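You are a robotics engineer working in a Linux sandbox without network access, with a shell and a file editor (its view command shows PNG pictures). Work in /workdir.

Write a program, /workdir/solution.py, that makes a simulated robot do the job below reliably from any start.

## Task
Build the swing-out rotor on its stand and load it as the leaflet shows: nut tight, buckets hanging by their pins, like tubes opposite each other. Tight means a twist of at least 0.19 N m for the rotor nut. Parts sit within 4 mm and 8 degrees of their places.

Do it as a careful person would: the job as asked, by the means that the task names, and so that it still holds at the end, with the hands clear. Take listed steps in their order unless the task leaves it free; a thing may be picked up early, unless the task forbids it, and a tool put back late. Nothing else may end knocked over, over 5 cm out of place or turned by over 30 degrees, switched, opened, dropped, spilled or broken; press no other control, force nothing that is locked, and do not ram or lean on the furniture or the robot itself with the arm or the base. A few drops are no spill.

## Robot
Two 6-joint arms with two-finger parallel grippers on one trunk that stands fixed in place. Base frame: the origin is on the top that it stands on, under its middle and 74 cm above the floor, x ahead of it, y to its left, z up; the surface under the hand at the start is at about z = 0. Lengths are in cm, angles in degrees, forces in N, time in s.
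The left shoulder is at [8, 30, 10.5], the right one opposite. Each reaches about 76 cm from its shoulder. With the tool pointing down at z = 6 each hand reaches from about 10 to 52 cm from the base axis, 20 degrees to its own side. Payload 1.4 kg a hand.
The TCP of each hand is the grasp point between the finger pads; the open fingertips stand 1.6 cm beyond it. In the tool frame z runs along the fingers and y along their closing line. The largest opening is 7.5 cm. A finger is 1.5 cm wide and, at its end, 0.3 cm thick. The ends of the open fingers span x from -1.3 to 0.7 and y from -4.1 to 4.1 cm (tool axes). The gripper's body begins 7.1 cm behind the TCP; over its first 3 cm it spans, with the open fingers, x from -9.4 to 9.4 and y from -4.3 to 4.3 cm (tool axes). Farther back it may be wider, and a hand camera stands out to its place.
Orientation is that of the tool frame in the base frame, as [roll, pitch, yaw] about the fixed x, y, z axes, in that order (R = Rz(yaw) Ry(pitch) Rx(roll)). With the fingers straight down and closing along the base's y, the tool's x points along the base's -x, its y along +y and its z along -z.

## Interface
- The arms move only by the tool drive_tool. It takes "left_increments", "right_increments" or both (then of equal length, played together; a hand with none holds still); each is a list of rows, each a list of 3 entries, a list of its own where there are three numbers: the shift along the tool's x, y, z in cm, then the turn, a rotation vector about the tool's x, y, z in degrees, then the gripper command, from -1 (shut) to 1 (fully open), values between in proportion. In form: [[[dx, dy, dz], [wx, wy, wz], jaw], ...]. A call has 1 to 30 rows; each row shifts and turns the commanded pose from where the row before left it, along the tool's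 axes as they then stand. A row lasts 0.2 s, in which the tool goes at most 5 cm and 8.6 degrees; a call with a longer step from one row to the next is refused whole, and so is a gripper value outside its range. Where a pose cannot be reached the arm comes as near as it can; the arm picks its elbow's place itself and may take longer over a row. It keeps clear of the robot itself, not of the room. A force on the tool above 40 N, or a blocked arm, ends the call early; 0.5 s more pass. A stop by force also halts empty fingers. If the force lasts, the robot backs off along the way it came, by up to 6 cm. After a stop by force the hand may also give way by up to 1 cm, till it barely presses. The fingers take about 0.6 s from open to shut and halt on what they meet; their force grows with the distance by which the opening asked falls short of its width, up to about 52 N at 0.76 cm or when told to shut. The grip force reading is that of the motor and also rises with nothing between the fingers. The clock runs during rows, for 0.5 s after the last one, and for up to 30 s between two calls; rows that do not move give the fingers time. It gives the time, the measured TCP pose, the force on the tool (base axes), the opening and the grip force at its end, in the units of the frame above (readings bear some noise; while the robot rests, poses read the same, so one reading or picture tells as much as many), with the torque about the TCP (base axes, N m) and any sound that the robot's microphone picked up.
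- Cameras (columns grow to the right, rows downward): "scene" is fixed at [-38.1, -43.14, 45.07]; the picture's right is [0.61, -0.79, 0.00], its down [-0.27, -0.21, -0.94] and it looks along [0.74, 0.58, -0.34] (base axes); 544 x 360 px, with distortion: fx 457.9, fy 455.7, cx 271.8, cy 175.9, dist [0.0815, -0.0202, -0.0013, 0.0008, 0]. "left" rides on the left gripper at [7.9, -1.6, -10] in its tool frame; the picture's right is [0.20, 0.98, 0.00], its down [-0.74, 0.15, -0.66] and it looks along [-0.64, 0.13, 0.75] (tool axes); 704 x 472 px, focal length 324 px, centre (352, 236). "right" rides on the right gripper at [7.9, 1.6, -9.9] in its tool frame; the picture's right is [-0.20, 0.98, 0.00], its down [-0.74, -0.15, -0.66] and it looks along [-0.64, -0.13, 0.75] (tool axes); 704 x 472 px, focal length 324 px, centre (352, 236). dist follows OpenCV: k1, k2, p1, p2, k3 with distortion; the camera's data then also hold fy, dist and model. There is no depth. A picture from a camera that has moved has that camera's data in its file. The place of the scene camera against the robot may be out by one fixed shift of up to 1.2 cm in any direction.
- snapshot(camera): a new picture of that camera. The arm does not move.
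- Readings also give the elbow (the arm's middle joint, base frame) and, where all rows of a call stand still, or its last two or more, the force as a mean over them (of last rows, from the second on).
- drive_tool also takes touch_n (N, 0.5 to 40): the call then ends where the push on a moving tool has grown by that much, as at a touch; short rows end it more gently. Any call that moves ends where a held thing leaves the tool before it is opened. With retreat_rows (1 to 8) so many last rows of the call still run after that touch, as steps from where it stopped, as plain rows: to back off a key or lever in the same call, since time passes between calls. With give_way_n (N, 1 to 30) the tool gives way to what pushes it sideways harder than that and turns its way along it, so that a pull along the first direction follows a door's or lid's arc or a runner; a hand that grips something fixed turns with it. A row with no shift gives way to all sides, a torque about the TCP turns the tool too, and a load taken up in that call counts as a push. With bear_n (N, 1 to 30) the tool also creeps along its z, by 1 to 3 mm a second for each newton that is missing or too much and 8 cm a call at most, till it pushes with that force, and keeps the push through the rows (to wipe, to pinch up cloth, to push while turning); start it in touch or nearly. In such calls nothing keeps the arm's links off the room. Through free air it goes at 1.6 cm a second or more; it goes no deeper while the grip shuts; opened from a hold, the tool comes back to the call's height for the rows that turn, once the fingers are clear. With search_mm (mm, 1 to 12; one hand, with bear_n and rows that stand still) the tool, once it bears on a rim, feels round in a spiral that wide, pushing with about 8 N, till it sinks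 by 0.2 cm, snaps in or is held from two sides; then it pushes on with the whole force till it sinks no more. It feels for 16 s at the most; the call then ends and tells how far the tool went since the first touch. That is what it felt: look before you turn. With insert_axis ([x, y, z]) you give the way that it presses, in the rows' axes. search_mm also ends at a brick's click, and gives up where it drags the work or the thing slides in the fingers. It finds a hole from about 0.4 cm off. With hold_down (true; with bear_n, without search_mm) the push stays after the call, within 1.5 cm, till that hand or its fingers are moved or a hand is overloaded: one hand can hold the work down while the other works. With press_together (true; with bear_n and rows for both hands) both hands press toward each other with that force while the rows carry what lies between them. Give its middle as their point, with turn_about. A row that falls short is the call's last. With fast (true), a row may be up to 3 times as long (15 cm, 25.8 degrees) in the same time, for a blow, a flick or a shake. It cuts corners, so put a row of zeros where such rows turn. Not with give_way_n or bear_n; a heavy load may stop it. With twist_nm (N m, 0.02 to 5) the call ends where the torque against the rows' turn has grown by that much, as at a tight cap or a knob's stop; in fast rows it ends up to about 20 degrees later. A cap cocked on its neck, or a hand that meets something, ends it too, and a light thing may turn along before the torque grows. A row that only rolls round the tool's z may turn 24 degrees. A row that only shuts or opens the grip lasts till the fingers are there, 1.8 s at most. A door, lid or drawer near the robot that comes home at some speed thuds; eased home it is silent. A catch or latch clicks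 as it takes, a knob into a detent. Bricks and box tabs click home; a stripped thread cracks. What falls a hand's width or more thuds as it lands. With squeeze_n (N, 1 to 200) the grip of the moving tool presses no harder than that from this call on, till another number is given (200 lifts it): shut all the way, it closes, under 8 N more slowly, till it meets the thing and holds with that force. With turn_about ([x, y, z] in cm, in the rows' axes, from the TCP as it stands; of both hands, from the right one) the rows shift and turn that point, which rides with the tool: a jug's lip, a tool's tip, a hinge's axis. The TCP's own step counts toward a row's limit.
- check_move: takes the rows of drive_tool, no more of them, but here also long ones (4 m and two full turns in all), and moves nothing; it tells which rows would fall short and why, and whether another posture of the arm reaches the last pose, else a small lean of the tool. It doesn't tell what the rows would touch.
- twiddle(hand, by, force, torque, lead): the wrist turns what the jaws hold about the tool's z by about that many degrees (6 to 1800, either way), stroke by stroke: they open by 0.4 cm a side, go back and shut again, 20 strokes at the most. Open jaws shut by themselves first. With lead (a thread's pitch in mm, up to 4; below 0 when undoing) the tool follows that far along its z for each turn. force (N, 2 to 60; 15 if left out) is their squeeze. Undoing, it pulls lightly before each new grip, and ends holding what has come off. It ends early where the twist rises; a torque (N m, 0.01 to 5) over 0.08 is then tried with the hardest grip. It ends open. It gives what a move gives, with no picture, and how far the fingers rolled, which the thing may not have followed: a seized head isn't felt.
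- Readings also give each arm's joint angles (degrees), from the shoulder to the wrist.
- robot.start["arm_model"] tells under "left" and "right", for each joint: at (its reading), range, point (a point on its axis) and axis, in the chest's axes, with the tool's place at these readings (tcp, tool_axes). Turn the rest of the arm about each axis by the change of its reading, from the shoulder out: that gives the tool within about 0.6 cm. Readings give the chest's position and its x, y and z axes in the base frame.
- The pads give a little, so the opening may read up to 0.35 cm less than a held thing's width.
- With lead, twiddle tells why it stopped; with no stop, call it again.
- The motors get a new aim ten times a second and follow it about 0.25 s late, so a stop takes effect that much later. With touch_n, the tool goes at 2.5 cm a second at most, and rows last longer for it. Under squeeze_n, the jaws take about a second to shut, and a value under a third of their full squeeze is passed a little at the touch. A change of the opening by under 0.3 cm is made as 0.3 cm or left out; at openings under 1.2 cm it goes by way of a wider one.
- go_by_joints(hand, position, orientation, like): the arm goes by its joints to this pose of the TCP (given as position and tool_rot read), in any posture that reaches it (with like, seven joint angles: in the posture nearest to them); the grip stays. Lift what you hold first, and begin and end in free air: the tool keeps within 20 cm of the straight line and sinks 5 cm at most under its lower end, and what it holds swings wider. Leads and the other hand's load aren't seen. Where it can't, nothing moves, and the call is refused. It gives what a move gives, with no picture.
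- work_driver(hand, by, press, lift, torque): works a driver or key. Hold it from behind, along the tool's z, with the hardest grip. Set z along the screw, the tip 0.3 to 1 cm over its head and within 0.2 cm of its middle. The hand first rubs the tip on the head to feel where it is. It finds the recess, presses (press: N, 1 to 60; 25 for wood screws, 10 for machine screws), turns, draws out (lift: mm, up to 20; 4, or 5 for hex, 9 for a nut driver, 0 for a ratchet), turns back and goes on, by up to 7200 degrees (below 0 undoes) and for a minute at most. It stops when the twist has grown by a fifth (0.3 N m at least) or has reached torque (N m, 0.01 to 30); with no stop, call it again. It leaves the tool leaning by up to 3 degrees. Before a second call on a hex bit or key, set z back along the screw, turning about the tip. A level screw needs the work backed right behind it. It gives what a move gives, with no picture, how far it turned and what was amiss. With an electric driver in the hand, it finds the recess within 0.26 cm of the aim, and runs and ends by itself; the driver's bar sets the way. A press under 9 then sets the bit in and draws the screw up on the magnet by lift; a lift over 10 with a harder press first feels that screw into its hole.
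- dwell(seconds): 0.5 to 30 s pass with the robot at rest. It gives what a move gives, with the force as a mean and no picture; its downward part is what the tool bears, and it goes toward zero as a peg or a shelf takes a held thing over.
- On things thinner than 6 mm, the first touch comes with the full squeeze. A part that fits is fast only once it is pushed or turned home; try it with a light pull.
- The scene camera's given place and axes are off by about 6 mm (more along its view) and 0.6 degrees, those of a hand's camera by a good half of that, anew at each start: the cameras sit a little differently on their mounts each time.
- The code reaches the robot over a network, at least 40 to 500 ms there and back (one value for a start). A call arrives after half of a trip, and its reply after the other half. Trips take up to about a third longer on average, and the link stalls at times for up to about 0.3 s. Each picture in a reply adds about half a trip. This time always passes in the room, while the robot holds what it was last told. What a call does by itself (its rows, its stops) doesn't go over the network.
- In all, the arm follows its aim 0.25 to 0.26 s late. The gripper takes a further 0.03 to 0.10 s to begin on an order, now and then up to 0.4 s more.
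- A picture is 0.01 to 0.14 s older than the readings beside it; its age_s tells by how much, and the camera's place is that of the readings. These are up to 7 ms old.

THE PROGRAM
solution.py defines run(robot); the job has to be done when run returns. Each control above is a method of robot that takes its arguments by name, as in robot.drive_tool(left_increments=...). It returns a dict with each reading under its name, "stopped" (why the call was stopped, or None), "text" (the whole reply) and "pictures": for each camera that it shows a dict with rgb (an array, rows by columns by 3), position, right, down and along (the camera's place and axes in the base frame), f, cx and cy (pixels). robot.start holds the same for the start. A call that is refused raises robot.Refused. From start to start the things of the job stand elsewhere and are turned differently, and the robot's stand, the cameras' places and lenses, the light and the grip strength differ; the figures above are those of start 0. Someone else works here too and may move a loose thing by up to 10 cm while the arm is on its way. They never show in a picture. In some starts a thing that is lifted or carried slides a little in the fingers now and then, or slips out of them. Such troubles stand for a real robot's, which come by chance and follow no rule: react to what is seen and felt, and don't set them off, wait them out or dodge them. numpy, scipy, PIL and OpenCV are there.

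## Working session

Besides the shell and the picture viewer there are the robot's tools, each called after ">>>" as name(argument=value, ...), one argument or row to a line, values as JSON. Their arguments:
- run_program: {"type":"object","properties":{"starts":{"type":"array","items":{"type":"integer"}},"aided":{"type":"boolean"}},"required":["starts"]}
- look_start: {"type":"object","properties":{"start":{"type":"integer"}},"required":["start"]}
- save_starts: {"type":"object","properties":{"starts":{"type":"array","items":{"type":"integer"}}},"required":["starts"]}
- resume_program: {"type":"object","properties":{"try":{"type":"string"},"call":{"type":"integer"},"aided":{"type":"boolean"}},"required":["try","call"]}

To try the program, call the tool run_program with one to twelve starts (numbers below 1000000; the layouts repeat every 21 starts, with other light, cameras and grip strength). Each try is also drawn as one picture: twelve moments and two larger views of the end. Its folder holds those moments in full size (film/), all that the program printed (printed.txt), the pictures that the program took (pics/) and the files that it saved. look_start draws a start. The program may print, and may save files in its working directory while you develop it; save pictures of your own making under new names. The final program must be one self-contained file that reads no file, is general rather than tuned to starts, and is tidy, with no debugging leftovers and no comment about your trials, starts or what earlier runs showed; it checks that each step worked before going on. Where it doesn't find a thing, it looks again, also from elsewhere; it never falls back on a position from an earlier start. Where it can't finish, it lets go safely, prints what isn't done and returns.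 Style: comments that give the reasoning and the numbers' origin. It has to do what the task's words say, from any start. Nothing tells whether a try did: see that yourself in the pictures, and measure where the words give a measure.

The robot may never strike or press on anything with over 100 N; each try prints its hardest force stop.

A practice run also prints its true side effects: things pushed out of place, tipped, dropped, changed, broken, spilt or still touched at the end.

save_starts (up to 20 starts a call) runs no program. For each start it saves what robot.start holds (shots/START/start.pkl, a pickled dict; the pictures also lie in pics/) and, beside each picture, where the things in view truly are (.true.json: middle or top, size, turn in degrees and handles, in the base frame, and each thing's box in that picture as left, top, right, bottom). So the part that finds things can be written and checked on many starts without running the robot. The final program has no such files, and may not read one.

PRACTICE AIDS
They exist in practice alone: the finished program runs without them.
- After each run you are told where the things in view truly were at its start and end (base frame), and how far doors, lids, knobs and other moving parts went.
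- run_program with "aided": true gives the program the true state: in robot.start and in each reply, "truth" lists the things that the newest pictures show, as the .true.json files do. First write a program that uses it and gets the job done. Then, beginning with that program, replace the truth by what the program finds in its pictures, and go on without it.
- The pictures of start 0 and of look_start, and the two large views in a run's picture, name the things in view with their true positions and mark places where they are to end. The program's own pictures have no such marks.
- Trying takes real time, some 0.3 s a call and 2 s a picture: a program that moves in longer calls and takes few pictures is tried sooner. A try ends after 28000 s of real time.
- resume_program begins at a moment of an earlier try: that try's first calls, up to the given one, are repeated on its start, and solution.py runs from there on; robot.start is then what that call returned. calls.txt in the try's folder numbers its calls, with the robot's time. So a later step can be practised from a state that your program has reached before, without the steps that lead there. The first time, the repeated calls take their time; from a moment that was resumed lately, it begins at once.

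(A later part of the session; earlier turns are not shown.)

```bash
cd /workdir && n=$(grep -n "nut has slipped" runs/033_start61/dev.txt | head -1 | cut -d: -f1); sed -n "$n,$((n+22))p" runs/033_start61/dev.txt | cut -c1-170; ls runs/033_start61/state* | head -12
```

```text
 187  pick L nut[30.2  2.2  7.2] (28,2) !! the nut has slipped out of the fingers
 187  PRINT the nut has slipped out of the fingers
 189  recover ->  
 189  === state saved
 193   look#62 r  *sta q0.62 s0.37 x15 +nut[26.8  7.8 -0. ]
 193  search (nut) -> True 
 193  plan nut[26.8  7.8 -0. ] seat(stand [30.9 15.6 11.8]) -> (4.15,L,(23,2),seat(stand [30.9 15.6 11.8])) 
 196   look#63 l T nut q0.46 s0.86 x53 | *nut q0.82 s0.60 x4 | *sle q0.52 s0.36 x13
 198   look#64 l T *G3 q0.80 s0.18 x22 | *rot q0.75 s0.29 x1 | nut q0.86 s1.00 x27 | *nut q0.87 s1.00 x13
 201   arrive z1.4 [ 1.3 -0.  -3.4] [ 1.1  0.1 -3.2] rot 0.5
 202   look#65 l T nut q0.85 s0.68 x2 | *nut q0.90 s0.52 x1
 204   arrive z1.3 [ 1.1  0.  -4.3] [ 1.1  0.  -3.9] rot 0.4
 204  pick L nut[27.4  8.1 -0.6] (23,2) !! the left hand is held back
 204  PRINT the left hand is held back
 206  recover ->  
 206  === state saved
 206  search (nut) -> True 
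 206  plan nut[27.4  8.1 -0.6] seat(stand [30.8 15.7 12.1]) -> (0.83,L,(21,0),seat(table [-4. 64.  0.])) 
 208   look#66 l T *G3 q0.83 s0.23 x1 | nut q0.91 s0.55 x13 | *nut q0.95 s0.59 x1
 210   look#67 l T nut q0.79 s0.84 x3 | *nut q0.98 s0.42 x3
 213   arrive z1.3 [-1.7  2.7 -4.1] [ 2.6 -2.9 -4.4] rot 0.7
 214   look#68 l T nut q0.82 s0.86 x9
 216   arrive z1.4 [ 1.3 -4.4 -3.7] [ 1.4 -3.5 -3.6] rot 0.8
runs/033_start61/state0045.pkl
runs/033_start61/state0050.pkl
runs/033_start61/state0083.pkl
runs/033_start61/state0099.pkl
runs/033_start61/state0103.pkl
runs/033_start61/state0130.pkl
runs/033_start61/state0146.pkl
runs/033_start61/state0173.pkl
runs/033_start61/state0189.pkl
runs/033_start61/state0206.pkl
runs/033_start61/state0220.pkl
runs/033_start61/state0238.pkl
```

```bash
cd /workdir && wc -l src/*.py && cat tools/build.py && grep -n "foot" src/*.py | head -40 && cat tools/dropall.sh tools/simall.sh
```

```text
   154 src/a_base.py
   254 src/b_shapes.py
   292 src/c_picture.py
    60 src/e_kin.py
   425 src/f_map.py
   138 src/g_arm.py
   208 src/h_plan.py
   223 src/i_look.py
   764 src/j_job.py
    31 src/kin0.py
    75 src/vis0.py
  2624 total
import glob,sys,os
def source(dev=False):
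    return '\n\n\n'.join(open(f).read().strip('\n') for f in sorted(glob.glob('/workdir/src/[a-y]_*.py')))+'\n'
if __name__=='__main__':
    s=source()
    for extra in sys.argv[1:]: s+='\n\n'+open(extra).read()
    compile(s,'solution.py','exec');open('/workdir/solution.py','w').write(s);print(len(s.splitlines()),'lines')
src/b_shapes.py:73:    def probes(self, inside, foot, head, bottom=0.0):
src/b_shapes.py:76:                 for r, z in np.linspace((foot, bottom), (head, self.height), 5)]
src/b_shapes.py:79:                             ring(foot + 0.7, bottom, 5, 105, 150)]
src/b_shapes.py:82:    def topples(self, foot, head, inside, colour=None):
src/b_shapes.py:84:        incline = (head[0] - foot[0]) / (head[1] - foot[1])
src/b_shapes.py:86:        fallen.probes(inside, foot[0], head[0])
src/b_shapes.py:89:        fallen.level = foot[0] + incline * (self.height / 2 - foot[1])
src/b_shapes.py:202:    foot, top = np.array([0, -9.65, 0.05]), np.array([0, 0, 26.5])
src/b_shapes.py:205:        return foot + up * (top - foot) + across * EX
src/f_map.py:16:    # of overhang, the arm's foot, the tool, and a rest that holds only near the last picture.
src/f_map.py:22:        self.foot = self.linkage.base * (1, 1, 0)
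src/f_map.py:326:            if lies(frames[best]):  # the colour hardly tells head from foot
src/g_arm.py:64:        bearings = bearing_of(tools[..., :3, 3] - self.foot)
src/h_plan.py:11:ARM_FOOT = Shape("foot", 2, 5.6, 14.5).drum(5.6, 0, 14.5)
src/h_plan.py:16:# also by its foot, or at an angle, in which the closing fingers either clamp or swivel it.
src/h_plan.py:96:                   (ARM_FOOT, pose(other.foot), True, 3.5),
src/h_plan.py:97:                   (ARM_FOOT, pose(arm.foot), hand, 0.0)]
src/h_plan.py:114:        own = np.minimum(own, ARM_FOOT.distance(middles[:, camera] - arm.foot) - 3.3)
src/h_plan.py:131:        outward = unit((tools[:, :3, 3] - arm.foot) * (1, 1, 0))
src/h_plan.py:142:        way = tool[:2, 3] - arm.foot[:2]
src/h_plan.py:149:        places = arm.foot + out[:, None] * heading(bearing)
src/j_job.py:67:def by_foot(shape, local):
src/j_job.py:122:        return -norm(seat.frame[:3, 3] - self.arms[0].foot)
src/j_job.py:159:            cost = sum((norm(spots - each.foot) - best) ** 2
src/j_job.py:280:        # The pads give by up to 0.35. A lying part may be held by its narrower foot, or askew.
src/j_job.py:281:        excess = arm.gap - GRIPS[shape].width + 0.6 * by_foot(shape, local)
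src/j_job.py:298:        if seat.mouth and (by_foot(shape, local) or np.isinf(slant_cost(shape, slant_of(local)))):
src/j_job.py:447:        shape, base = arm.load.shape, arm.foot
src/j_job.py:505:        goals = goals[np.any([abs(norm(goals - arm.foot) - 33) < 12 for arm in self.arms], 0)]
src/j_job.py:555:                                     norm(pair[0].place - self.arms[0].foot)))
cd /workdir; python3 tools/drops.py $(seq 0 2 19) > /tmp/a.txt 2>&1 & python3 tools/drops.py $(seq 1 2 19) > /tmp/b.txt 2>&1; wait; cat /tmp/a.txt /tmp/b.txt
cd /workdir;(timeout 560 python3 tools/sim.py 0 1 2 3 4 5 6 7 8 9 > /tmp/a.txt 2>&1 & timeout 560 python3 tools/sim.py 10 11 12 13 14 15 16 17 18 19 > /tmp/b.txt 2>&1; wait); cat /tmp/a.txt /tmp/b.txt | uniq | cut -c1-220
```

```bash
cd /workdir && cat src/a_base.py src/b_shapes.py
```

```text
"""Builds the swing-out rotor on its stand and loads it.

The leaflet's order: collar, rotor, washer, nut (tight), four buckets, four sleeves, four tubes
with like tubes opposite each other.

The arms' readings are some degrees off, and the fits are a fraction of a millimetre wide, so all
is measured by the hand cameras: models of the parts are fitted to the edges in each picture, and
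one Kalman filter keeps the places of the parts together with the errors of both arms. A held part
and its seat are measured in the same picture, where most of what is left of those errors cancels.

Lengths are in cm and angles in degrees. A pose is a 4 x 4 matrix in the base frame; a part's own
frame has its origin in the middle of its underside.
"""
import collections
import contextlib
import functools
import itertools
import math

import cv2
import numpy as np
from scipy.spatial.transform import Rotation

EYE3 = np.eye(3)
EX, EY, EZ = EYE3
inv = np.linalg.inv


def norm(v):
    return np.sqrt(np.einsum("...i,...i", v, v))


def unit(v):
    return v / (norm(v)[..., None] + 1e-12)


def wrap(angle, period=360.0):
    return (angle + period / 2) % period - period / 2


def rot(vector):
    """The matrix of a rotation vector."""
    return Rotation.from_rotvec(vector, degrees=True).as_matrix()


def rotvec(matrix):
    return Rotation.from_matrix(matrix[..., :3, :3]).as_rotvec(degrees=True)


def pose(place=(0, 0, 0), axes=EYE3):
    place, axes = np.asarray(place, float), np.asarray(axes, float)
    out = np.zeros(np.broadcast_shapes(place.shape[:-1], axes.shape[:-2]) + (4, 4))
    out[..., :3, :3], out[..., :3, 3], out[..., 3, 3] = axes, place, 1
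    return out


def upright(place, yaw=0.0):
    return pose(place, rot(yaw * EZ))


def raised(frame, height):
    return pose(np.multiply.outer(height, EZ)) @ frame


def about(point, vector):
    """The motion that turns by a rotation vector about a point."""
    turn = rot(vector)
    return pose(point - turn @ point, turn)


def carry(frame, points):
    """Points given in a frame (or in each of several), in the frame's parent."""
    points = np.asarray(points, float)
    if frame.ndim == 2:
        return points @ frame[:3, :3].T + frame[:3, 3]
    return points @ frame[:, :3, :3].transpose(0, 2, 1) + frame[:, None, :3, 3]


def nudged(frame, step, pivot):
    """A pose shifted by step[:3] and turned by step[3:] about the pivot."""
    return pose(step[:3]) @ about(pivot, step[3:]) @ frame


def step_between(old, new, pivot):
    """The step that nudged() needs to get from one pose to the other."""
    motion = new @ inv(old)
    return np.r_[carry(motion, pivot) - pivot, rotvec(motion)]


def lever(arm):
    """Turns a step about one point into the same step about a point that lies `arm` from it."""
    out = np.tile(np.eye(6), (*np.shape(arm)[:-1], 1, 1))
    out[..., :3, 3:] = np.radians(np.cross(np.asarray(arm)[..., None, :], EYE3))
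    return out


def in_axes(frame):
    """Turns a step in a frame's own axes into the same step in its parent's axes."""
    out = np.zeros((*frame.shape[:-2], 6, 6))
    out[..., :3, :3] = out[..., 3:, 3:] = frame[..., :3, :3]
    return out


def between(old, new, shift=3.0, turn=6.0):
    """Poses on the straight way to a new one, at most this shift and turn apart."""
    step = step_between(old, new, old[:3, 3])
    count = int(max(norm(step[:3]) / shift, norm(step[3:]) / turn)) + 1
    return [nudged(old, step * (k + 1) / count, old[:3, 3]) for k in range(count)]


def bearing_of(way):
    return np.degrees(np.arctan2(way[..., 1], way[..., 0]))


def yaw_of(frame):
    return bearing_of(frame[:3, 0])


def tilt_of(frame):
    return math.degrees(math.acos(np.clip(frame[2, 2], -1, 1)))


def lies(frame):
    return frame[2, 2] < 0.5


def heading(yaw):
    yaw = np.radians(yaw)
    return np.stack([np.cos(yaw), np.sin(yaw), 0 * yaw], -1)


def hand_axes(yaw, pitch):
    """Tool axes with a level closing line and the fingers `pitch` ahead of straight down."""
    yaw, pitch = np.broadcast_arrays(yaw, np.radians(pitch))
    ahead, sin, cos = heading(yaw), np.sin(pitch)[..., None], np.cos(pitch)[..., None]
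    return np.stack([-cos * ahead - sin * EZ, heading(yaw + 90), sin * ahead - cos * EZ], -1)


def hand_angles(frame):
    """Yaw and pitch of a tool pose, as hand_axes() takes them."""
    yaw = math.degrees(math.atan2(-frame[0, 1], frame[1, 1]))
    return yaw, math.degrees(math.atan2(frame[:3, 2] @ heading(yaw), -frame[2, 2]))


class Stuck(Exception):
    """The job cannot be finished."""


class Trouble(Exception):
    """A step did not work; it may be tried again."""


class NoWay(Trouble):
    """A move could not be planned, so nothing has moved."""
# ---------------------------------------------------------------------------- the parts' shapes
# The sizes were measured in close-up pictures of the parts.

def ring(radius, z, count, start=0.0, sweep=360.0):
    return radius * heading(start + sweep * (np.arange(count) + 0.5) / count) + z * EZ


def corners(half_x, half_y, z):
    return [(x * half_x, y * half_y, z) for x, y in ((1, 1), (-1, 1), (-1, -1), (1, -1), (1, 1))]


def slab(start, way, low, high):
    """Where a ray enters and leaves the space between two parallel planes."""
    way = np.where(abs(way) < 1e-9, 1e-9, way)
    a, b = (low - start) / way, (high - start) / way
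    return np.minimum(a, b), np.maximum(a, b)


class Shape:
    """A kind of part: its edges, the solids that hide what lies behind it, and its colour."""

    def __init__(self, name, count, radius, height, colour=None, period=0.0, spacing=0.1):
        self.name, self.count, self.radius, self.height = name, count, radius, height
        self.colour = colour  # ranges of log(R/G), log(B/G) and log(G), against the table's
        self.period = period  # the turn after which it looks the same again; 0 if it is round
        self.spacing = spacing
        self.middle = self.landmark = height / 2 * EZ  # the landmark is what pictures fix best
        self.fixed = np.zeros((0, 7))  # point, tangent, and 1 for an edge that shows the turn
        self.walls, self.drums, self.boxes = [], np.zeros((0, 3)), np.zeros((0, 2, 3))
        self.inside = self.outside = None
        self.axes, self.level = EZ[None], height / 2  # its axis and its middle's height, at rest
        self.fallen = None

    def circle(self, radius, z, frame=np.eye(4), keyed=False):
        points = ring(radius, 0, int(2 * math.pi * radius / self.spacing))
        tangents = unit(np.cross(EZ, points)) @ frame[:3, :3].T
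        self.fixed = np.r_[self.fixed, np.c_[carry(frame, points + z * EZ), tangents,
                                             np.full(len(points), keyed)]]
        return self

    def samples(self, a, b, keyed):
        count = max(2, int(norm(b - a) / self.spacing))
        return np.c_[a + np.outer((np.arange(count) + 0.5) / count, b - a),
                     np.tile([*unit(b - a), keyed], (count, 1))]

    def path(self, points, yaw=0.0):
        points = carry(upright((0, 0, 0), yaw), points)
        self.fixed = np.vstack([self.fixed, *(self.samples(a, b, True)
                                              for a, b in zip(points, points[1:]))])
        return self

    def solid(self, radius, low, high):
        """A round part whose edges are too faint or hidden to be measured."""
        self.drums = np.r_[self.drums, [(radius, low, high)]]
        return self

    def wall(self, radii, heights, frame=np.eye(4), keyed=False):
        """A round wall or a cone, from one radius and height to another."""
        self.walls.append((np.broadcast_to(radii, 2), np.array(heights), frame, keyed))
        return self

    def drum(self, radius, low, high, rims=(True, True)):
        self.wall(radius, (low, high))
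        for z in itertools.compress((low, high), rims):
            self.circle(radius, z)
        return self.solid(radius, low, high)

    def box(self, low, high, yaw=0.0):
        ends = carry(upright((0, 0, 0), yaw), [low, high])
        self.boxes = np.r_[self.boxes, [[ends.min(0), ends.max(0)]]]
        return self

    def probes(self, inside, foot, head, bottom=0.0):
        """Points that show its colour and points that do not, for a view along its own x."""
        sides = [(0, s * (r + 0.55), z) for s in (1, -1)
                 for r, z in np.linspace((foot, bottom), (head, self.height), 5)]
        self.inside = np.vstack([ring(r, z, 8) for r, z in inside])
        self.outside = np.r_[sides, ring(head + 0.7, self.height, 5, -75, 150),
                             ring(foot + 0.7, bottom, 5, 105, 150)]
        return self

    def topples(self, foot, head, inside, colour=None):
        """Tells how it looks when it has fallen over and lies on two rims, each (radius, height)."""
        incline = (head[0] - foot[0]) / (head[1] - foot[1])
        fallen = self.fallen = Shape(self.name, 0, self.radius, self.height, colour or self.colour)
        fallen.probes(inside, foot[0], head[0])
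        fallen.outside = np.r_[fallen.outside[:10], np.outer((-2.5, self.height + 2.5), EZ)]
        fallen.axes = unit(ring(1, incline, 36))
        fallen.level = foot[0] + incline * (self.height / 2 - foot[1])
        return self

    def edges(self, eye):
        """The fixed edges, and the outlines of the round walls as seen from the eye."""
        found = [self.fixed]
        for radii, heights, frame, keyed in self.walls:
            x, y, z = carry(inv(frame), eye)
            at_eye = radii[0] + (z - heights[0]) * (radii[1] - radii[0]) / (heights[1] - heights[0])
            if math.hypot(x, y) > abs(at_eye):
                graze = math.acos(at_eye / math.hypot(x, y))
                for side in heading(np.degrees(math.atan2(y, x) + np.r_[graze, -graze])):
                    ends = np.outer(radii, side) + np.outer(heights, EZ)
                    found.append(self.samples(*carry(frame, ends), keyed))
        return np.vstack(found)

    def hides(self, points, eye, margin):
        """Which points its solids, grown by the margin, hide from the eye."""
        way = eye - points
        radius, low, high = self.drums.T[:, :, None]
        a = (way[:, :2] ** 2).sum(1) + 1e-12
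        b = (points[:, :2] * way[:, :2]).sum(1)
        root = b * b - a * ((points[:, :2] ** 2).sum(1) - (radius + margin) ** 2)
        half = np.sqrt(np.maximum(root, 0))
        enter, leave = slab(points[:, 2], way[:, 2], low - margin, high + margin)
        hidden = (np.maximum(np.maximum(enter, (-b - half) / a), 0)
                  < np.minimum(np.minimum(leave, (half - b) / a), 1)).any(0)
        enter, leave = slab(points, way, self.boxes[:, :1] - margin, self.boxes[:, 1:] + margin)
        return hidden | (np.maximum(enter.max(2), 0) < np.minimum(leave.min(2), 1)).any(0)

    def distance(self, points):
        """How far points in its own frame are from its solids."""
        radius, low, high = self.drums.T[:, :, None]
        beyond = np.stack([norm(points[:, :2]) - radius,
                           np.maximum(low - points[:, 2], points[:, 2] - high)], -1)
        past = np.maximum(self.boxes[:, :1] - points, points - self.boxes[:, 1:])
        return np.r_[norm(np.maximum(beyond, 0)), norm(np.maximum(past, 0))].min(0)


SHOULDER, SHAFT_TOP, STUD_TOP = 6.6, 10.25, 12.5  # heights on the stand
FORK_RADIUS, FORK_FLOOR, PIN_HEIGHT, PIN_RADIUS = 6.36, 0.4, 5.8, 0.3
TUBE_FOOT = 0.6  # the height of a tube's tip in the rack
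PALE = ((0.018, 0.09), (0.0, 0.09))  # bare metal is neutral, and the table a little green


def make_stand():
    stand = Shape("stand", 1, 6.2, STUD_TOP, ((-0.14, 0.05), (0.05, 0.24), (-1.6, -0.5)), 90)
    stand.drum(6.2, 0, 1.2).circle(5.8, 1.62).drum(1.28, 2.9, SHOULDER + 0.05, (False, True))
    stand.solid(5.8, 0, 1.6).solid(1.7, 0, 2.3)
    stand.drum(0.375, SHAFT_TOP, STUD_TOP - 0.1, (False, False)).circle(0.3, STUD_TOP)
    stand.box((-0.67, -0.67, SHOULDER), (0.67, 0.67, SHAFT_TOP))
    for yaw in range(0, 360, 90):
        stand.path([(0.67, 0.67, SHOULDER + 0.05), (0.67, 0.67, SHAFT_TOP)], yaw)
        for z in (SHOULDER + 0.05, SHAFT_TOP):
            stand.path([(0.67, -0.67, z), (0.67, 0.67, z)], yaw)
    stand.inside = np.r_[ring(5.7, 1.2, 16), ring(3, 1.6, 8), ring(0.7, 5.5, 4)]
    stand.outside = np.r_[ring(6.8, 1.4, 6, 20, 70), ring(6.8, 1.4, 6, -90, 70),
                          ring(6.8, 0, 12, 90, 180)]
    return stand


def make_rotor():
    rotor = Shape("rotor", 1, 8.2, 2.6, (*PALE, (-0.55, 0.35)), 90, 0.13)
    rotor.drum(1.78, 1.2, 2.55, (False, False)).circle(1.72, 2.6)
    rotor.box((-3.6, -3.6, 0), (3.6, 3.6, 1.18))
    inside, outside = [], []
    for yaw in range(0, 360, 90):
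        rotor.path([(0.725, -0.725, 2.6), (0.725, 0.725, 2.6)], yaw)
        rotor.path([(3.6, -1.9, 1.18), (3.6, 1.9, 1.18)], yaw)
        for y, (x0, x1) in itertools.product((2.455, -2.455), ((3.6, 5.89), (6.83, 7.7))):
            block = np.add(corners((x1 - x0) / 2, 0.358, 1.16), ((x0 + x1) / 2, y, 0))
            rotor.path(block if x0 > 4 else block[[2, 3, 0, 1]], yaw)
            rotor.box((x0, y - 0.35, 0), (x1, y + 0.35, 1.16), yaw)
        turn = upright((0, 0, 0), yaw)
        inside += [carry(turn, [(x, y, 0.8) for x in (2.6, 4.4, 5.4, 7.2) for y in (2.45, -2.45)])]
        outside += [carry(turn, [(5.2, 0, 0.6), (6.4, 0.9, 0.6), (6.4, -0.9, 0.6), (7.6, 0, 0.6),
                                 (4.5, 4.5, 0.6), (6.5, 4, 0.6), (6.5, -4, 0.6), (9, 2.45, 0.6)])]
    rotor.inside, rotor.outside = np.vstack(inside), np.vstack(outside)
    return rotor


def make_bucket():
    bucket = Shape("bucket", 4, 2.0, 8.0, ((-0.3, 0.3), (-0.3, 0.35), (-9, -0.8)), 180)
    bucket.drum(1.754, 0.1, 5.31, (True, False)).drum(2.0, 5.31, 8.0).circle(1.63, 8.0)
    for side in (90, -90):
        pin = pose(PIN_HEIGHT * EZ, rot(side * EX))
        bucket.wall(0.29, (2.0, 2.9), pin, True).circle(0.29, 2.9, pin, True)
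    bucket.box((-0.18, -2.85, PIN_HEIGHT - 0.18), (0.18, 2.85, PIN_HEIGHT + 0.18))
    inside = [(1.3, 0.7), (1.3, 3), (1.5, 5.5), (1.5, 7.7)]
    return bucket.probes(inside, 1.75, 2.0).topples((1.754, 0.1), (2.0, 5.31), inside)


def make_sleeve():
    sleeve = Shape("sleeve", 4, 1.8, 8.6, ((-0.9, -0.18), (0.3, 0.9), (-2, 0.3)))
    sleeve.drum(1.463, 0.2, 7.25, (False, False)).drum(1.8, 7.25, 8.6).circle(0.864, 8.6)
    inside = [(1.0, 1), (1.0, 3.5), (1.0, 6), (1.35, 8.5)]
    return sleeve.probes(inside, 1.46, 1.8).topples((1.463, 0.2), (1.8, 7.25), inside)


def make_tube(name, filled_to, cap, cap_or_liquid):
    tube = Shape(name, 2, 1.1, 11.9, cap).drum(1.08, 10.69, 11.9).wall((0.24, 0.745), (0, 1.6))
    # The outlines of the clear wall and of the liquid may blur into one, so only a core is solid.
    tube.wall(0.825, (2.0, 10.69)).wall(0.725, (1.8, filled_to)).circle(0.725, filled_to)
    tube.solid(0.6, 1.6, filled_to)
    tube.landmark, tube.level = 11.3 * EZ, tube.level + TUBE_FOOT
    inside, liquid = [(0.85, 10.9), (0.85, 11.7)], [(0.4, 2), (0.4, 4), (0.4, 5.8)]
    tube.topples((0.79, 1.6), (1.08, 10.69), liquid + inside, cap_or_liquid)
    return tube.probes(inside, 1.0, 1.0, bottom=10.7)


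def make_leaflet():
    """An easel whose printed face looks along its own -y and leans back by 20 degrees."""
    leaflet = Shape("leaflet", 1, 23.0, 26.5, ((0.032, 0.13), (-0.06, 0.05), (-0.6, 0.7)), 360, 0.4)
    foot, top = np.array([0, -9.65, 0.05]), np.array([0, 0, 26.5])

    def face(across, up):
        return foot + up * (top - foot) + across * EX

    leaflet.path([face(-21, 0.7), face(-21, 0), face(21, 0), face(21, 0.7)])
    for up in np.arange(0.05, 1, 0.1):
        leaflet.box((-21, -9.65 * (1 - up) + 0.5, 0), (21, 9.65 * (1 - up), 26.5 * up))
    return leaflet


YELLOW, RED = ((0.1, 0.45), (-1.6, -0.4)), ((0.55, 1.7), (-0.45, 0.15))
STAND, ROTOR, LEAFLET = make_stand(), make_rotor(), make_leaflet()
BUCKET, SLEEVE = make_bucket(), make_sleeve()
COLLAR = Shape("collar", 1, 1.7, 1.2, (*YELLOW, (-1.5, 0.1))).drum(1.7, 0, 1.2).circle(1.12, 1.2)
COLLAR.probes([(1.4, 1.2), (1.4, 0.7)], 1.7, 1.7)
WASHER = Shape("washer", 1, 1.5, 0.8, (*PALE, (-0.3, 0.9))).drum(1.5, 0, 0.8).circle(0.42, 0.8)
WASHER.probes([(1.1, 0.8), (0.8, 0.8)], 1.5, 1.5)
NUT = Shape("nut", 1, 1.6, 1.8, (*RED, (-2.4, -0.7))).drum(1.56, 0.6, 1.8).circle(0.39, 1.8)
NUT.solid(1.0, 0, 0.6).probes([(1.1, 1.8), (1.1, 0.9)], 1.6, 1.6, bottom=0.3)
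RED_TUBE = make_tube("red tube", 6.2, (*RED, (-1.8, -0.3)),
                     ((0.2, 1.7), (-0.25, 0.2), (-1.8, -0.3)))
YELLOW_TUBE = make_tube("yellow tube", 9.2, (*YELLOW, (-0.7, 0.7)),
                        ((0.1, 0.45), (-1.6, -0.22), (-0.7, 0.7)))
TUBES = (RED_TUBE, YELLOW_TUBE)
TABLE = Shape("table", 1, 0.0, 0.0, ((-0.04, 0.022), (-0.045, 0.035), (-0.7, 0.5)))
RACK = Shape("rack", 1, 9.5, 7.0).box((-9, -3.1, 0), (9, 3.1, 7))
PARTS = (STAND, SLEEVE, BUCKET, ROTOR, *TUBES, NUT, COLLAR, WASHER)

# How each part is held: its width there, the lowest height on it that the fingertips may reach
# (clear of the table, the rotor's plate, the fork or the bucket's rim), and the squeeze in N.
Grip = collections.namedtuple("Grip", "width floor squeeze")
GRIPS = {COLLAR: Grip(3.4, 0.18, 20), ROTOR: Grip(3.6, 1.38, 35), WASHER: Grip(3.0, 0.14, 20),
         NUT: Grip(3.2, 0.35, 20), BUCKET: Grip(4.0, 6.55, 25), SLEEVE: Grip(3.6, 7.45, 20),
         RED_TUBE: Grip(2.2, 10.3, 14), YELLOW_TUBE: Grip(2.2, 10.3, 14)}

# The fingers in the tool frame, as (x, distance outward from the pad, z).
OPEN = 7.5
FINGER_OUTLINE = np.array([(-3.377, 0, -2.3), (-0.724, 0, 1.392), (0.498, 0, 1.502),
                           (0.65, 0.233, 1.431), (0.74, 0.668, -1.405), (0.851, 2.06, -5.0)])
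FINGER_SOLIDS = (np.r_[FINGER_OUTLINE[:5], [(0.75, 0, -2.3)]],
                 np.r_[FINGER_OUTLINE[[0, 4, 5]], [(0.85, 2.45, -6.1), (0.75, 0, -6.8),
                                                   (-9, 0, -6.5), (-4, 2.45, -6.8)]],
                 np.array(list(itertools.product((-7.5, -1), (-4.9, 2.6), (-6.1, -7.5)))))


def on_fingers(points, gap):
    return [(points + gap / 2 * EY) * (1, side, 1) for side in (1, -1)]


FINGERS = Shape("fingers", 1, 8.0, 0.0, period=360)
FINGERS.path(on_fingers(FINGER_OUTLINE, OPEN)[0]).path(on_fingers(FINGER_OUTLINE, OPEN)[1])
```

```bash
cd /workdir && cat src/e_kin.py src/f_map.py
```

```text
class Linkage:
    """An arm's geometry, from the robot's own arm model."""

    def __init__(self, start, side):
        model = start["arm_model"][side]
        real = [0, 1, 3, 4, 5, 6]  # the third of the seven joints is a dummy
        point = np.array(model["point"])[real] + start["chest position"]
        axis = np.array(model["axis"])[real]
        reach = np.linalg.lstsq(np.c_[axis[4], -axis[5]], point[5] - point[4], rcond=None)[0][0]
        wrist = point[4] + reach * axis[4]  # where the last two axes meet
        tcp = np.array(model["tcp"]) + start["chest position"]
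        tool_axes = np.array(model["tool_axes"])
        self.base = np.r_[point[0, :2], point[1, 2]]
        self.shoulder_out = norm(point[1] - self.base)
        self.upper, self.fore, self.neck = norm(np.diff([*point[1:4], wrist], axis=0))
        self.wrist_in_tool = tool_axes @ (wrist - tcp)
        self.zero, self.sign = np.zeros(6), np.ones(6)
        angles, _, axes = self.solve(pose(tcp, tool_axes.T)[None])
        self.sign = np.sign((axes[0] * axis).sum(1))
        self.zero = np.array(model["at"])[real] - self.sign * angles[0]
        self.range = np.array(model["range"])[real]

    def solve(self, tools):
        """For each tool pose, elbow up: joint angles, a point on each joint's axis, the axes."""
        along = tools[:, :3, 2]
        wrist = carry(tools, [self.wrist_in_tool])[:, 0]
        swing = bearing_of(wrist - self.base)
        out, side = heading(swing), heading(swing + 90)
        lean = (along * side).sum(1)
        neck = unit(along - lean[:, None] * side)
        shoulder, knuckle = self.base + self.shoulder_out * out, wrist - self.neck * neck
        span = norm(knuckle - shoulder)

        def from_vertical(v):
            return np.arctan2((v * out).sum(1), v[:, 2]) % (2 * math.pi)

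        def corner(a, b, opposite):
            return np.arccos(np.clip((a * a + b * b - opposite * opposite) / (2 * a * b), -1, 1))

        lift = from_vertical(knuckle - shoulder) - corner(self.upper, span, self.fore)
        bend = math.pi - corner(self.upper, self.fore, span)
        elbow = shoulder + self.upper * (np.sin(lift)[:, None] * out + np.cos(lift)[:, None] * EZ)
        cross = np.cross(neck, side)
        roll = np.arctan2((np.cross(-cross, tools[:, :3, 0]) * along).sum(1),
                          -(cross * tools[:, :3, 0]).sum(1))
        angles = np.degrees([np.radians(swing), lift, bend, from_vertical(neck) - lift - bend,
                             np.arcsin(np.clip(lean, -1, 1)), roll]).T
        points = np.stack([self.base + 0 * out, shoulder, elbow, knuckle, wrist, wrist], 1)
        axes = np.stack([EZ + 0 * out, side, side, side, cross, along], 1)
        return self.zero + self.sign * wrap(angles), points, axes

    def leeway(self, tools):
        """Degrees left to the nearest joint limit or to a straight elbow, and the joints' places."""
        angles, points, _ = self.solve(tools)
        left = np.minimum(angles - self.range[:, 0], self.range[:, 1] - angles).min(1)
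        bend = self.sign[2] * (angles[:, 2] - self.zero[2])
        # Near a straight elbow 5 degrees of bend give as little room as 1 does elsewhere.
        return np.minimum(left, (bend - 10) / 5), points


# ---------------------------------------------------------------------------- the map

# A fit counts if half of its edges are found and its chi-square against the map is not too high.
LEAST_QUALITY, MOST_SURPRISE = 0.5, 22


def spread(shift, turn):
    """A covariance from standard deviations of the shift and the turn (each one or three)."""
    return np.diag(np.r_[np.broadcast_to(shift, 3), np.broadcast_to(turn, 3)] ** 2.0)


class Hand:
    """Where a hand truly is, given what its motors read."""

    # Standard deviations of the errors: the six joints' zeros, the sag of three joints at 30 cm
    # of overhang, the arm's foot, the tool, and a rest that holds only near the last picture.
    ERRORS = np.r_[0.6, 0.6, 0.6, 2.4, 2.0, 2.4, [0.35] * 3, 2.0, 2.0, 1.0, 0.4, 0.9, 0.3,
                   [0.15] * 3, [0.5] * 3, [0.08] * 3, [0.2] * 3]

    def __init__(self, start, side):
        self.side, self.linkage = side, Linkage(start, side)
        self.foot = self.linkage.base * (1, 1, 0)
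        self.read = self.anchor = self.home = self.pose_in(start)
        self.eye = Eye(start["pictures"][side], self.read)
        self.errors = np.zeros(len(self.ERRORS))
        self.slot = self.rest = None  # where its errors are in the map's filter

    def pose_in(self, reply):
        axes = Rotation.from_euler("xyz", reply[self.side + "_tool_rot"], degrees=True)
        return pose(reply[self.side + "_position"], axes.as_matrix())

    def nearness(self, reads):
        """From 1 at the posture of the last picture to 0 far from it."""
        apart = (norm(reads[..., :3, 3] - self.anchor[:3, 3])
                 + 0.3 * norm(rotvec(reads @ inv(self.anchor))))
        return np.exp(-apart / 25)

    def effects(self, reads):
        """For each reading, the step about the TCP that each of the errors makes."""
        _, points, axes = self.linkage.solve(reads)
        tcp = reads[:, None, :3, 3]
        joints = np.concatenate([np.radians(np.cross(axes, tcp - points)), axes], 2)
        overhang = (np.cross(axes[:, 1:4], tcp - points[:, 1:4]) @ EZ)[..., None] / 30
        joints = np.concatenate([joints, joints[:, 1:4] * overhang], 1).transpose(0, 2, 1)
        return np.concatenate([joints, lever(tcp[:, 0] - self.linkage.base), in_axes(reads),
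                               self.nearness(reads)[:, None, None] * np.eye(6)], 2)

    def true(self, read=None):
        read = self.read if read is None else read
        return nudged(read, self.effects(read[None])[0] @ self.errors, read[:3, 3])

    def to_read(self, tools, rounds=3):
        """What the motors will read when the tool truly has these poses."""
        reads = tools
        for _ in range(rounds):
            steps = self.effects(reads) @ self.errors
            reads = pose(tools[:, :3, 3] - steps[:, :3], rot(-steps[:, 3:]) @ tools[:, :3, :3])
        return reads


class Thing:
    """A part in the map. Its pose is given in its parent: a hand, another thing, or the room."""

    def __init__(self, shape, local, slot):
        self.shape, self.local, self.slot, self.parent = shape, local, slot, None
        self.turn_known = shape.period == 0 or shape in (ROTOR, LEAFLET)
        self.merit = 0.0  # rises with each picture that shows it, falls with each that should
        self.homes = []  # where it stood before it was taken, if it did stand
        self.seat = None  # where it was put
        self.checked = False  # whether it was seen to sit there
        self.failed = []  # the hands and tool poses with which it gave trouble

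    @property
    def frame(self):
        if self.parent is None:
            return self.local
        return (self.parent.true() if isinstance(self.parent, Hand) else self.parent.frame) @ self.local

    @property
    def place(self):
        return self.frame[:3, 3]

    @property
    def landmark(self):
        return carry(self.frame, self.shape.landmark)

    def distance(self, spots):
        """How far sideways these spots are from its lower part."""
        points = spots * (1, 1, 0) + (self.place[2] + 0.8) * EZ
        return self.shape.distance(carry(inv(self.frame), points))

    @property
    def bearers(self):
        """The things that it rests on, from the nearest down."""
        return [self.parent, *self.parent.bearers] if isinstance(self.parent, Thing) else []


def resting(shape, frame, shift, height=0.02):
    """The covariance of a part that stands or lies free, given its doubt sideways and in height."""
    lean = 5 * height
    if shape in TUBES and not lies(frame):  # it leans in its rack
        height, lean = height + 0.06, 1.5
    to_own = lever(-1 * lies(frame) * shape.middle) @ in_axes(frame).T
    return to_own @ spread((shift, shift, height), (lean, lean, min(12 * shift, 20))) @ to_own.T


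def play_of(shape):
    """How a part can shift and turn in its seat."""
    if shape is BUCKET:  # it swings about its pins, and slides a little along them
        return (lever(-PIN_HEIGHT * EZ) @ spread((0.04, 0.08, 0.03), (0.3, 2.0, 1.0))
                @ lever(-PIN_HEIGHT * EZ).T)
    return spread((0.06, 0.06, 0.03), {ROTOR: (0.15, 0.15, 2.0), NUT: 0.3}.get(shape, 0.8))


class Map:
    """One Kalman filter over the hands' errors and the things' poses (each in its own axes)."""

    def __init__(self, hands):
        self.hands, self.things = hands, []
        self.table = None  # from -1 to 1 for each spot, whether the bare table was seen there
        self.wall = None  # a pose on the table's far edge, with its y into the wall
        self.cover = np.zeros((0, 0))
        self.random = np.random.default_rng(0)
        for hand in hands:
            hand.slot, hand.errors = self.allot(np.diag(hand.ERRORS ** 2)), 0 * hand.ERRORS
            hand.rest = slice(hand.slot.stop - 6, hand.slot.stop)
        for hand in hands:  # at the start pose they turn the tool, but hardly shift the TCP
            rows = np.zeros((6, len(self.cover)))
            rows[:, hand.slot] = hand.effects(hand.home[None])[0]
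            self.update(rows, np.diag([1, 1, 1, 0, 0, 0]) / 0.35 ** 2, np.zeros(6))

    def allot(self, covariance):
        slot = slice(len(self.cover), len(self.cover) + len(covariance))
        self.cover = np.pad(self.cover, (0, len(covariance)))
        self.cover[slot, slot] = covariance
        return slot

    def add(self, shape, frame, covariance):
        self.things.append(Thing(shape, frame, self.allot(covariance)))
        return self.things[-1]

    def of(self, *shapes):
        return [thing for thing in self.things if thing.shape in shapes]

    def put(self, thing, parent, local, covariance):
        """Gives a thing a new pose, and forgets what was known of the old one."""
        thing.parent, thing.local = parent, local
        self.cover[thing.slot] = self.cover[:, thing.slot] = 0
        self.cover[thing.slot, thing.slot] = covariance

    def loosen(self, thing, covariance):
        self.cover[thing.slot, thing.slot] += covariance

    def rows(self, node, pivot):
        """The step about the pivot that each unknown makes a hand or a thing take."""
        rows = np.zeros((6, len(self.cover)))
        while isinstance(node, Thing):
            frame = node.frame
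            rows[:, node.slot] = lever(pivot - frame[:3, 3]) @ in_axes(frame)
            node = node.parent
        if node:
            rows[:, node.slot] = lever(pivot - node.true()[:3, 3]) @ node.effects(node.read[None])[0]
        return rows

    def update(self, rows, info, pull):
        gain = self.cover @ rows.T @ inv(np.eye(6) + info @ rows @ self.cover @ rows.T)
        change = gain @ pull
        self.cover -= gain @ info @ rows @ self.cover
        self.cover = (self.cover + self.cover.T) / 2
        for hand in self.hands:
            hand.errors = hand.errors + change[hand.slot]
        for thing in self.things:
            step = change[thing.slot]
            thing.local = thing.local @ pose(step[:3], rot(step[3:]))

    def begin(self, picture):
        """Takes the hand to a picture's posture, where its passing error is partly a new one."""
        hand = picture.hand
        hand.read = picture.read
        kept = min(hand.nearness(hand.read), 0.97)
        hand.errors[-6:] *= kept
        self.cover[hand.rest] *= kept
        self.cover[:, hand.rest] *= kept
        self.cover[hand.rest, hand.rest] += (1 - kept ** 2) * np.diag(hand.ERRORS[-6:] ** 2)
        hand.anchor = hand.read
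        picture.camera = hand.true() @ hand.eye.mount
        picture.mask_hand()
        picture.expose()

    def in_front(self, picture, thing):
        """The shapes and poses of the things that may hide part of this one."""
        def cone(shape, frame):
            way = carry(frame, shape.middle) - picture.camera[:3, 3]
            size = math.hypot(shape.radius + 1, shape.height / 2)
            return unit(way), math.asin(min(size / norm(way), 1))

        way, width = cone(thing.shape, thing.frame)
        others = [(other.shape, other.frame) for other in self.things if other is not thing]
        if thing.shape in TUBES and not thing.parent and not lies(thing.frame):
            others.append((RACK, thing.frame))  # it hides the tip, even before it is in the map
        return [other for other in others for other_way, other_width in [cone(*other)]
                if math.acos(np.clip(way @ other_way, -1, 1)) < width + other_width]

    def try_fit(self, picture, things, doubt, restarts=0):
        """The best fit of things as one body, about the first one's landmark.

        It is softened by its systematic errors; for several things, by their play as well.
        """
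        shape, frame, pivot = things[0].shape, things[0].frame, things[0].landmark
        way = pivot - picture.camera[:3, 3]
        # Outlines look up to 0.15 pixels too wide or narrow, and sizes are known to 0.3 per cent.
        size = 1.3 if shape in TUBES else shape.radius + shape.height / 3
        scale = 0.003 + 0.15 * norm(way) / picture.focal / size
        bias = spread(0.006 + 0.0005 * norm(way), 25 * scale) * (30 if shape is LEAFLET else 1)
        bias[:3, :3] += np.outer(way, way) * scale ** 2
        bias += spread(0.05, 0.25) * (len(things) > 1)
        parts = [(thing.shape, thing.frame, self.in_front(picture, thing), thing.turn_known)
                 for thing in things]
        fit = start = None
        for attempt in range(restarts + 1):
            new = picture.fit(parts, pivot, doubt + bias, start)
            if new and (new.share > 0.25 or new.count > 50) and (not fit or new.merit > fit.merit):
                fit = new
            # Later restarts go on from the best fit, along the ways that it fixes least.
            if fit and attempt >= restarts / 2:
                scatter = inv(inv(doubt + bias) + fit.info / 600)
                start = self.random.multivariate_normal(fit.step, (scatter + scatter.T) / 2)
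            elif restarts:
                start = self.random.multivariate_normal(np.zeros(6), doubt)
        if fit is None:
            return None
        soften = inv(np.eye(6) + fit.info @ bias)
        return fit._replace(info=soften @ fit.info, pull=soften @ fit.pull)

    def measure(self, picture, things, slot=None, slacks=(), thorough=False):
        """Looks for things where the map has them: True, False, or None if they are out of view.

        The unknowns of the slot may have jumped since the last picture, by the first of the slacks
        or by more of them together. That is believed where it explains the picture clearly better.
        """
        def good(fit):
            return fit and fit.quality > LEAST_QUALITY and fit.surprise < MOST_SURPRISE

        hand, pivot = picture.hand, things[0].landmark
        rows = self.rows(things[0], pivot) - self.rows(hand, pivot)
        doubt = rows @ self.cover @ rows.T
        fit, jump = self.try_fit(picture, things, doubt), None
        for slack in itertools.accumulate(slacks):
            if thorough or (fit and not (good(fit) and fit.quality > 0.72)):
                loose = self.try_fit(picture, things, doubt + rows[:, slot] @ slack @ rows[:, slot].T,
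                                     24 * thorough)
                if good(loose) and not (good(fit) and loose.merit < fit.merit + 0.08):
                    fit, jump = loose, slack
        if not good(fit):
            return False if fit and fit.share > 0.5 else None
        if jump is not None:
            self.cover[slot, slot] += jump
        if jump is not None or len(things) == 1:  # else they are measured one by one anyway
            self.update(rows, fit.info, fit.pull)
            picture.camera = hand.true() @ hand.eye.mount
        return True

    def turn(self, picture, thing):
        """Finds the turn of the stand's shaft or of a bucket's pins afresh, from near by."""
        near = norm(thing.place - picture.camera[:3, 3]) < (24 if thing.turn_known else 33)
        covered = thing.seat or any(rotor.parent is thing for rotor in self.of(ROTOR))
        if thing.shape not in (STAND, BUCKET) or covered or not near or lies(thing.frame):
            return
        turn = picture.find_turn(thing.shape, thing.frame, self.in_front(picture, thing))
        if turn is None or (thing.turn_known and abs(wrap(turn, thing.shape.period)) < 4):
            return
        twist = upright((0, 0, 0), wrap(turn, thing.shape.period))
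        change = np.eye(len(self.cover))
        change[thing.slot, thing.slot] = in_axes(twist).T
        self.cover = change @ self.cover @ change.T
        self.loosen(thing, spread(0, (0, 0, 3)))
        thing.local, thing.turn_known = thing.local @ twist, True
        for child in self.things:
            if child.parent is thing:
                child.local = inv(twist) @ child.local
        self.measure(picture, [thing])

    def in_view(self, picture, farthest):
        """The things ahead of the camera, those that look largest first."""
        found = []
        for thing in self.things:
            distance = norm(thing.landmark - picture.camera[:3, 3])
            rim = picture.focal * thing.shape.radius / distance
            off_centre = abs(picture.project(thing.landmark) - picture.centre)
            if thing.shape.colour and distance < farthest and all(off_centre < picture.size / 2 + rim):
                found.append((-rim * (thing.shape is not LEAFLET), len(found), thing))
        return [thing for *_, thing in sorted(found)]

    def candidates(self, picture, shape):
        """Poses at which a part's colour shows as it would if the part rested there."""
        eye, spots = picture.camera[:3, 3], TABLE_GRID + shape.level * EZ
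        spots = spots[norm(TABLE_GRID - eye) < 30 + 9 * shape.radius + 3 * shape.height]
        spots = spots[(abs(picture.project(spots + shape.landmark - shape.middle) - picture.centre)
                       < picture.size / 2).all(1)]
        core = ring(2.9, 1.2, 6) if shape is ROTOR else shape.inside[::len(shape.inside) // 5]
        core = (core - shape.middle) * (len(shape.axes) == 1)
        tint = pick_pixels(picture.colour(shape), picture.project(spots[:, None] + core), beyond=0)
        spots = spots[(tint > 0.5).mean(1) > (0.8 if shape is ROTOR else 0.4)]
        if shape is ROTOR or len(shape.axes) > 1:  # costly to try in all turns: skip wide areas
            around = picture.project(spots[:, None] + ring(max(9.2, shape.height / 2), 0, 12))
            spots = spots[(pick_pixels(picture.colour(shape), around) > 0.5).mean(1) < 0.4]
        spots = spots[~self.taken(shape, spots)]
        if not len(spots):
            return
        axes = shape.axes[:, None]
        ahead = heading(np.arange(0, 90, 6.0))[:, None] if shape is ROTOR else spots - eye
        side = unit(np.cross(axes, ahead))
        frames = pose(spots - shape.height / 2 * axes,
                      np.stack(np.broadcast_arrays(np.cross(side, axes), side, axes), -1))
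        frames = frames.reshape(-1, 4, 4)
        middles = carry(frames, [shape.middle])[:, 0]
        matches = np.nan_to_num(picture.colour_match(shape, frames))
        for _ in range(shape.count + 5):
            best = matches.argmax()
            if matches[best] < 0.4:
                return
            close = norm(middles - middles[best]) < max(2, shape.radius)
            shift = pose(middles[close & (matches > matches[best] - 0.04)].mean(0) - middles[best])
            matches[close] = 0
            yield shift @ frames[best]
            if lies(frames[best]):  # the colour hardly tells head from foot
                yield shift @ frames[best - len(frames) // 2]

    def discover(self, picture, shape, fallen=False):
        """Adds the parts of one kind that stand in view, or lie there, and are not in the map."""
        def fit_at(frame, restarts):
            pivot = carry(frame, shape.landmark)
            rows, own = self.rows(picture.hand, pivot), lever(pivot - frame[:3, 3]) @ in_axes(frame)
            doubt = rows @ self.cover @ rows.T + own @ resting(shape, frame, 0.6) @ own.T
            fit = self.try_fit(picture, [Thing(shape, frame, None)], doubt, restarts)
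            good = fit and fit.share > 0.5 and fit.surprise < MOST_SURPRISE
            return good and fit.quality > LEAST_QUALITY + 0.1 * lies(frame) and fit, pivot

        def free(frame, merit):
            along = carry(frame, np.outer((0.2, 1, 1.8), shape.middle))
            return not self.taken(shape, along, merit).any()

        hits, found = [], []
        for look in [shape, shape.fallen] if fallen and shape.fallen else [shape]:
            for frame in self.candidates(picture, look):
                fit, pivot = fit_at(frame, 4 * lies(frame))
                fitted = nudged(frame, fit.step, pivot) if fit else frame
                match = picture.colour_match(look, fitted[None])[0]
                if fit and fit.quality + match > 1.25:
                    hits.append((fit.merit, fit.quality * match, frame, fitted))
        for _, merit, frame, fitted in sorted(hits, key=lambda hit: -hit[0]):
            if not free(fitted, merit):
                continue
            fit, pivot = fit_at(frame, 8)  # anew, as each find tells a little about the camera too
            if fit and free(nudged(frame, fit.step, pivot), merit):
                found.append(self.add(shape, frame, resting(shape, frame, 5)))
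                found[-1].merit = merit
                self.update(self.rows(found[-1], pivot) - self.rows(picture.hand, pivot),
                            fit.info, fit.pull)
                picture.camera = picture.hand.true() @ picture.hand.eye.mount
        return found

    def taken(self, shape, spots, merit=1.0):
        """Whether the map has a like part over these spots, or another that is surer."""
        taken = np.zeros(len(spots), bool)
        for thing in self.things:
            sure = thing.merit >= merit or thing.shape.name in (shape.name, LEAFLET.name)
            if sure and thing.parent is None:
                taken |= thing.distance(spots) < 0.7 + 0.4 * min(shape.radius, 6)
        return taken

    def find_again(self, picture, stand):
        """Shifts the stand, with all on it, to where the picture shows it, if it does."""
        things = self.things
        self.things = [thing for thing in things if stand not in (thing, *thing.bearers)]
        found, self.things = self.discover(picture, STAND), things
        if found:
            frame = upright(found[0].place, yaw_of(stand.frame))
            self.put(stand, None, frame, resting(STAND, frame, 0.4, 0.1))

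    @staticmethod
    def from_above(pictures, shape):
        """For each spot of the table, from -1 to 1, how often it has the shape's colour."""
        votes, voters = np.zeros((2, len(TABLE_GRID)))
        for picture in pictures:
            tint = pick_pixels(picture.colour(shape), picture.project(TABLE_GRID),
                               cv2.INTER_NEAREST, beyond=math.nan)
            votes += np.nan_to_num(2 * tint - 1)
            voters += np.isfinite(tint)
            picture.shelve()
        return np.float32(votes / (voters + 0.2)).reshape(len(TABLE_X), -1)

    def find_leaflet(self, pictures):
        """Finds the leaflet: seen from above it is paper-coloured, and hides the table from all."""
        def mean(image, area):
            return cv2.filter2D(image, -1, np.float32(area / area.sum())).ravel()

        paper = self.from_above(pictures, LEAFLET)
        hidden = np.clip(-2.5 * self.from_above(pictures, TABLE) - 1.3, -1, 1)
        around = np.moveaxis(np.mgrid[-27:27.1:0.5, -27:27.1:0.5], 0, -1)
        yaws, merits = np.arange(-150, -29, 2.0), []
        for yaw in yaws:
            x, y = np.moveaxis(around @ rot(yaw * EZ)[:2, :2], -1, 0)
            under = (abs(x) < 21) & (y > -9.65) & (y < 0)
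            rim = (abs(x) < 24) & (y > -12) & (y < -5) & ~under
            # It stands beyond the work and faces the robot, unlike the edges of shadows and table.
            legible = (abs(norm(TABLE_GRID) - 70) < 18) & (unit(TABLE_GRID) @ heading(yaw + 90) > 0.68)
            merits.append(legible * (mean(hidden, under & (y < -7)) + mean(paper, under)
                                     - mean(hidden + paper, rim)))
        yaw, spot = np.unravel_index(np.argmax(merits), np.shape(merits))
        if np.max(merits) > 1:  # of 4 at best
            self.add(LEAFLET, upright(TABLE_GRID[spot], yaws[yaw]),
                     spread((1.5, 0.7, 0.1), (0.5, 0.2, 2)))

    def find_wall(self):
        """The table ends at a wall behind the leaflet, where the view from above changes colour."""
        bins, best = np.arange(0, 36, 0.5), 0.0
        for leaflet, yaw in itertools.product(self.of(LEAFLET), range(-14, 15)):
            frame = upright(leaflet.place, yaw_of(leaflet.frame) + yaw)
            along, back, _ = carry(inv(frame), TABLE_GRID).T
            beside = abs(along) > LEAFLET.radius
            strips = np.histogram(back[beside], bins, weights=self.table.ravel()[beside])[0]
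            steps = np.convolve(strips, np.repeat((-1, 1), 4), "valid")
            if steps.max() > best:
                best, self.wall = steps.max(), frame @ pose(bins[steps.argmax() + 4] * EY)
```

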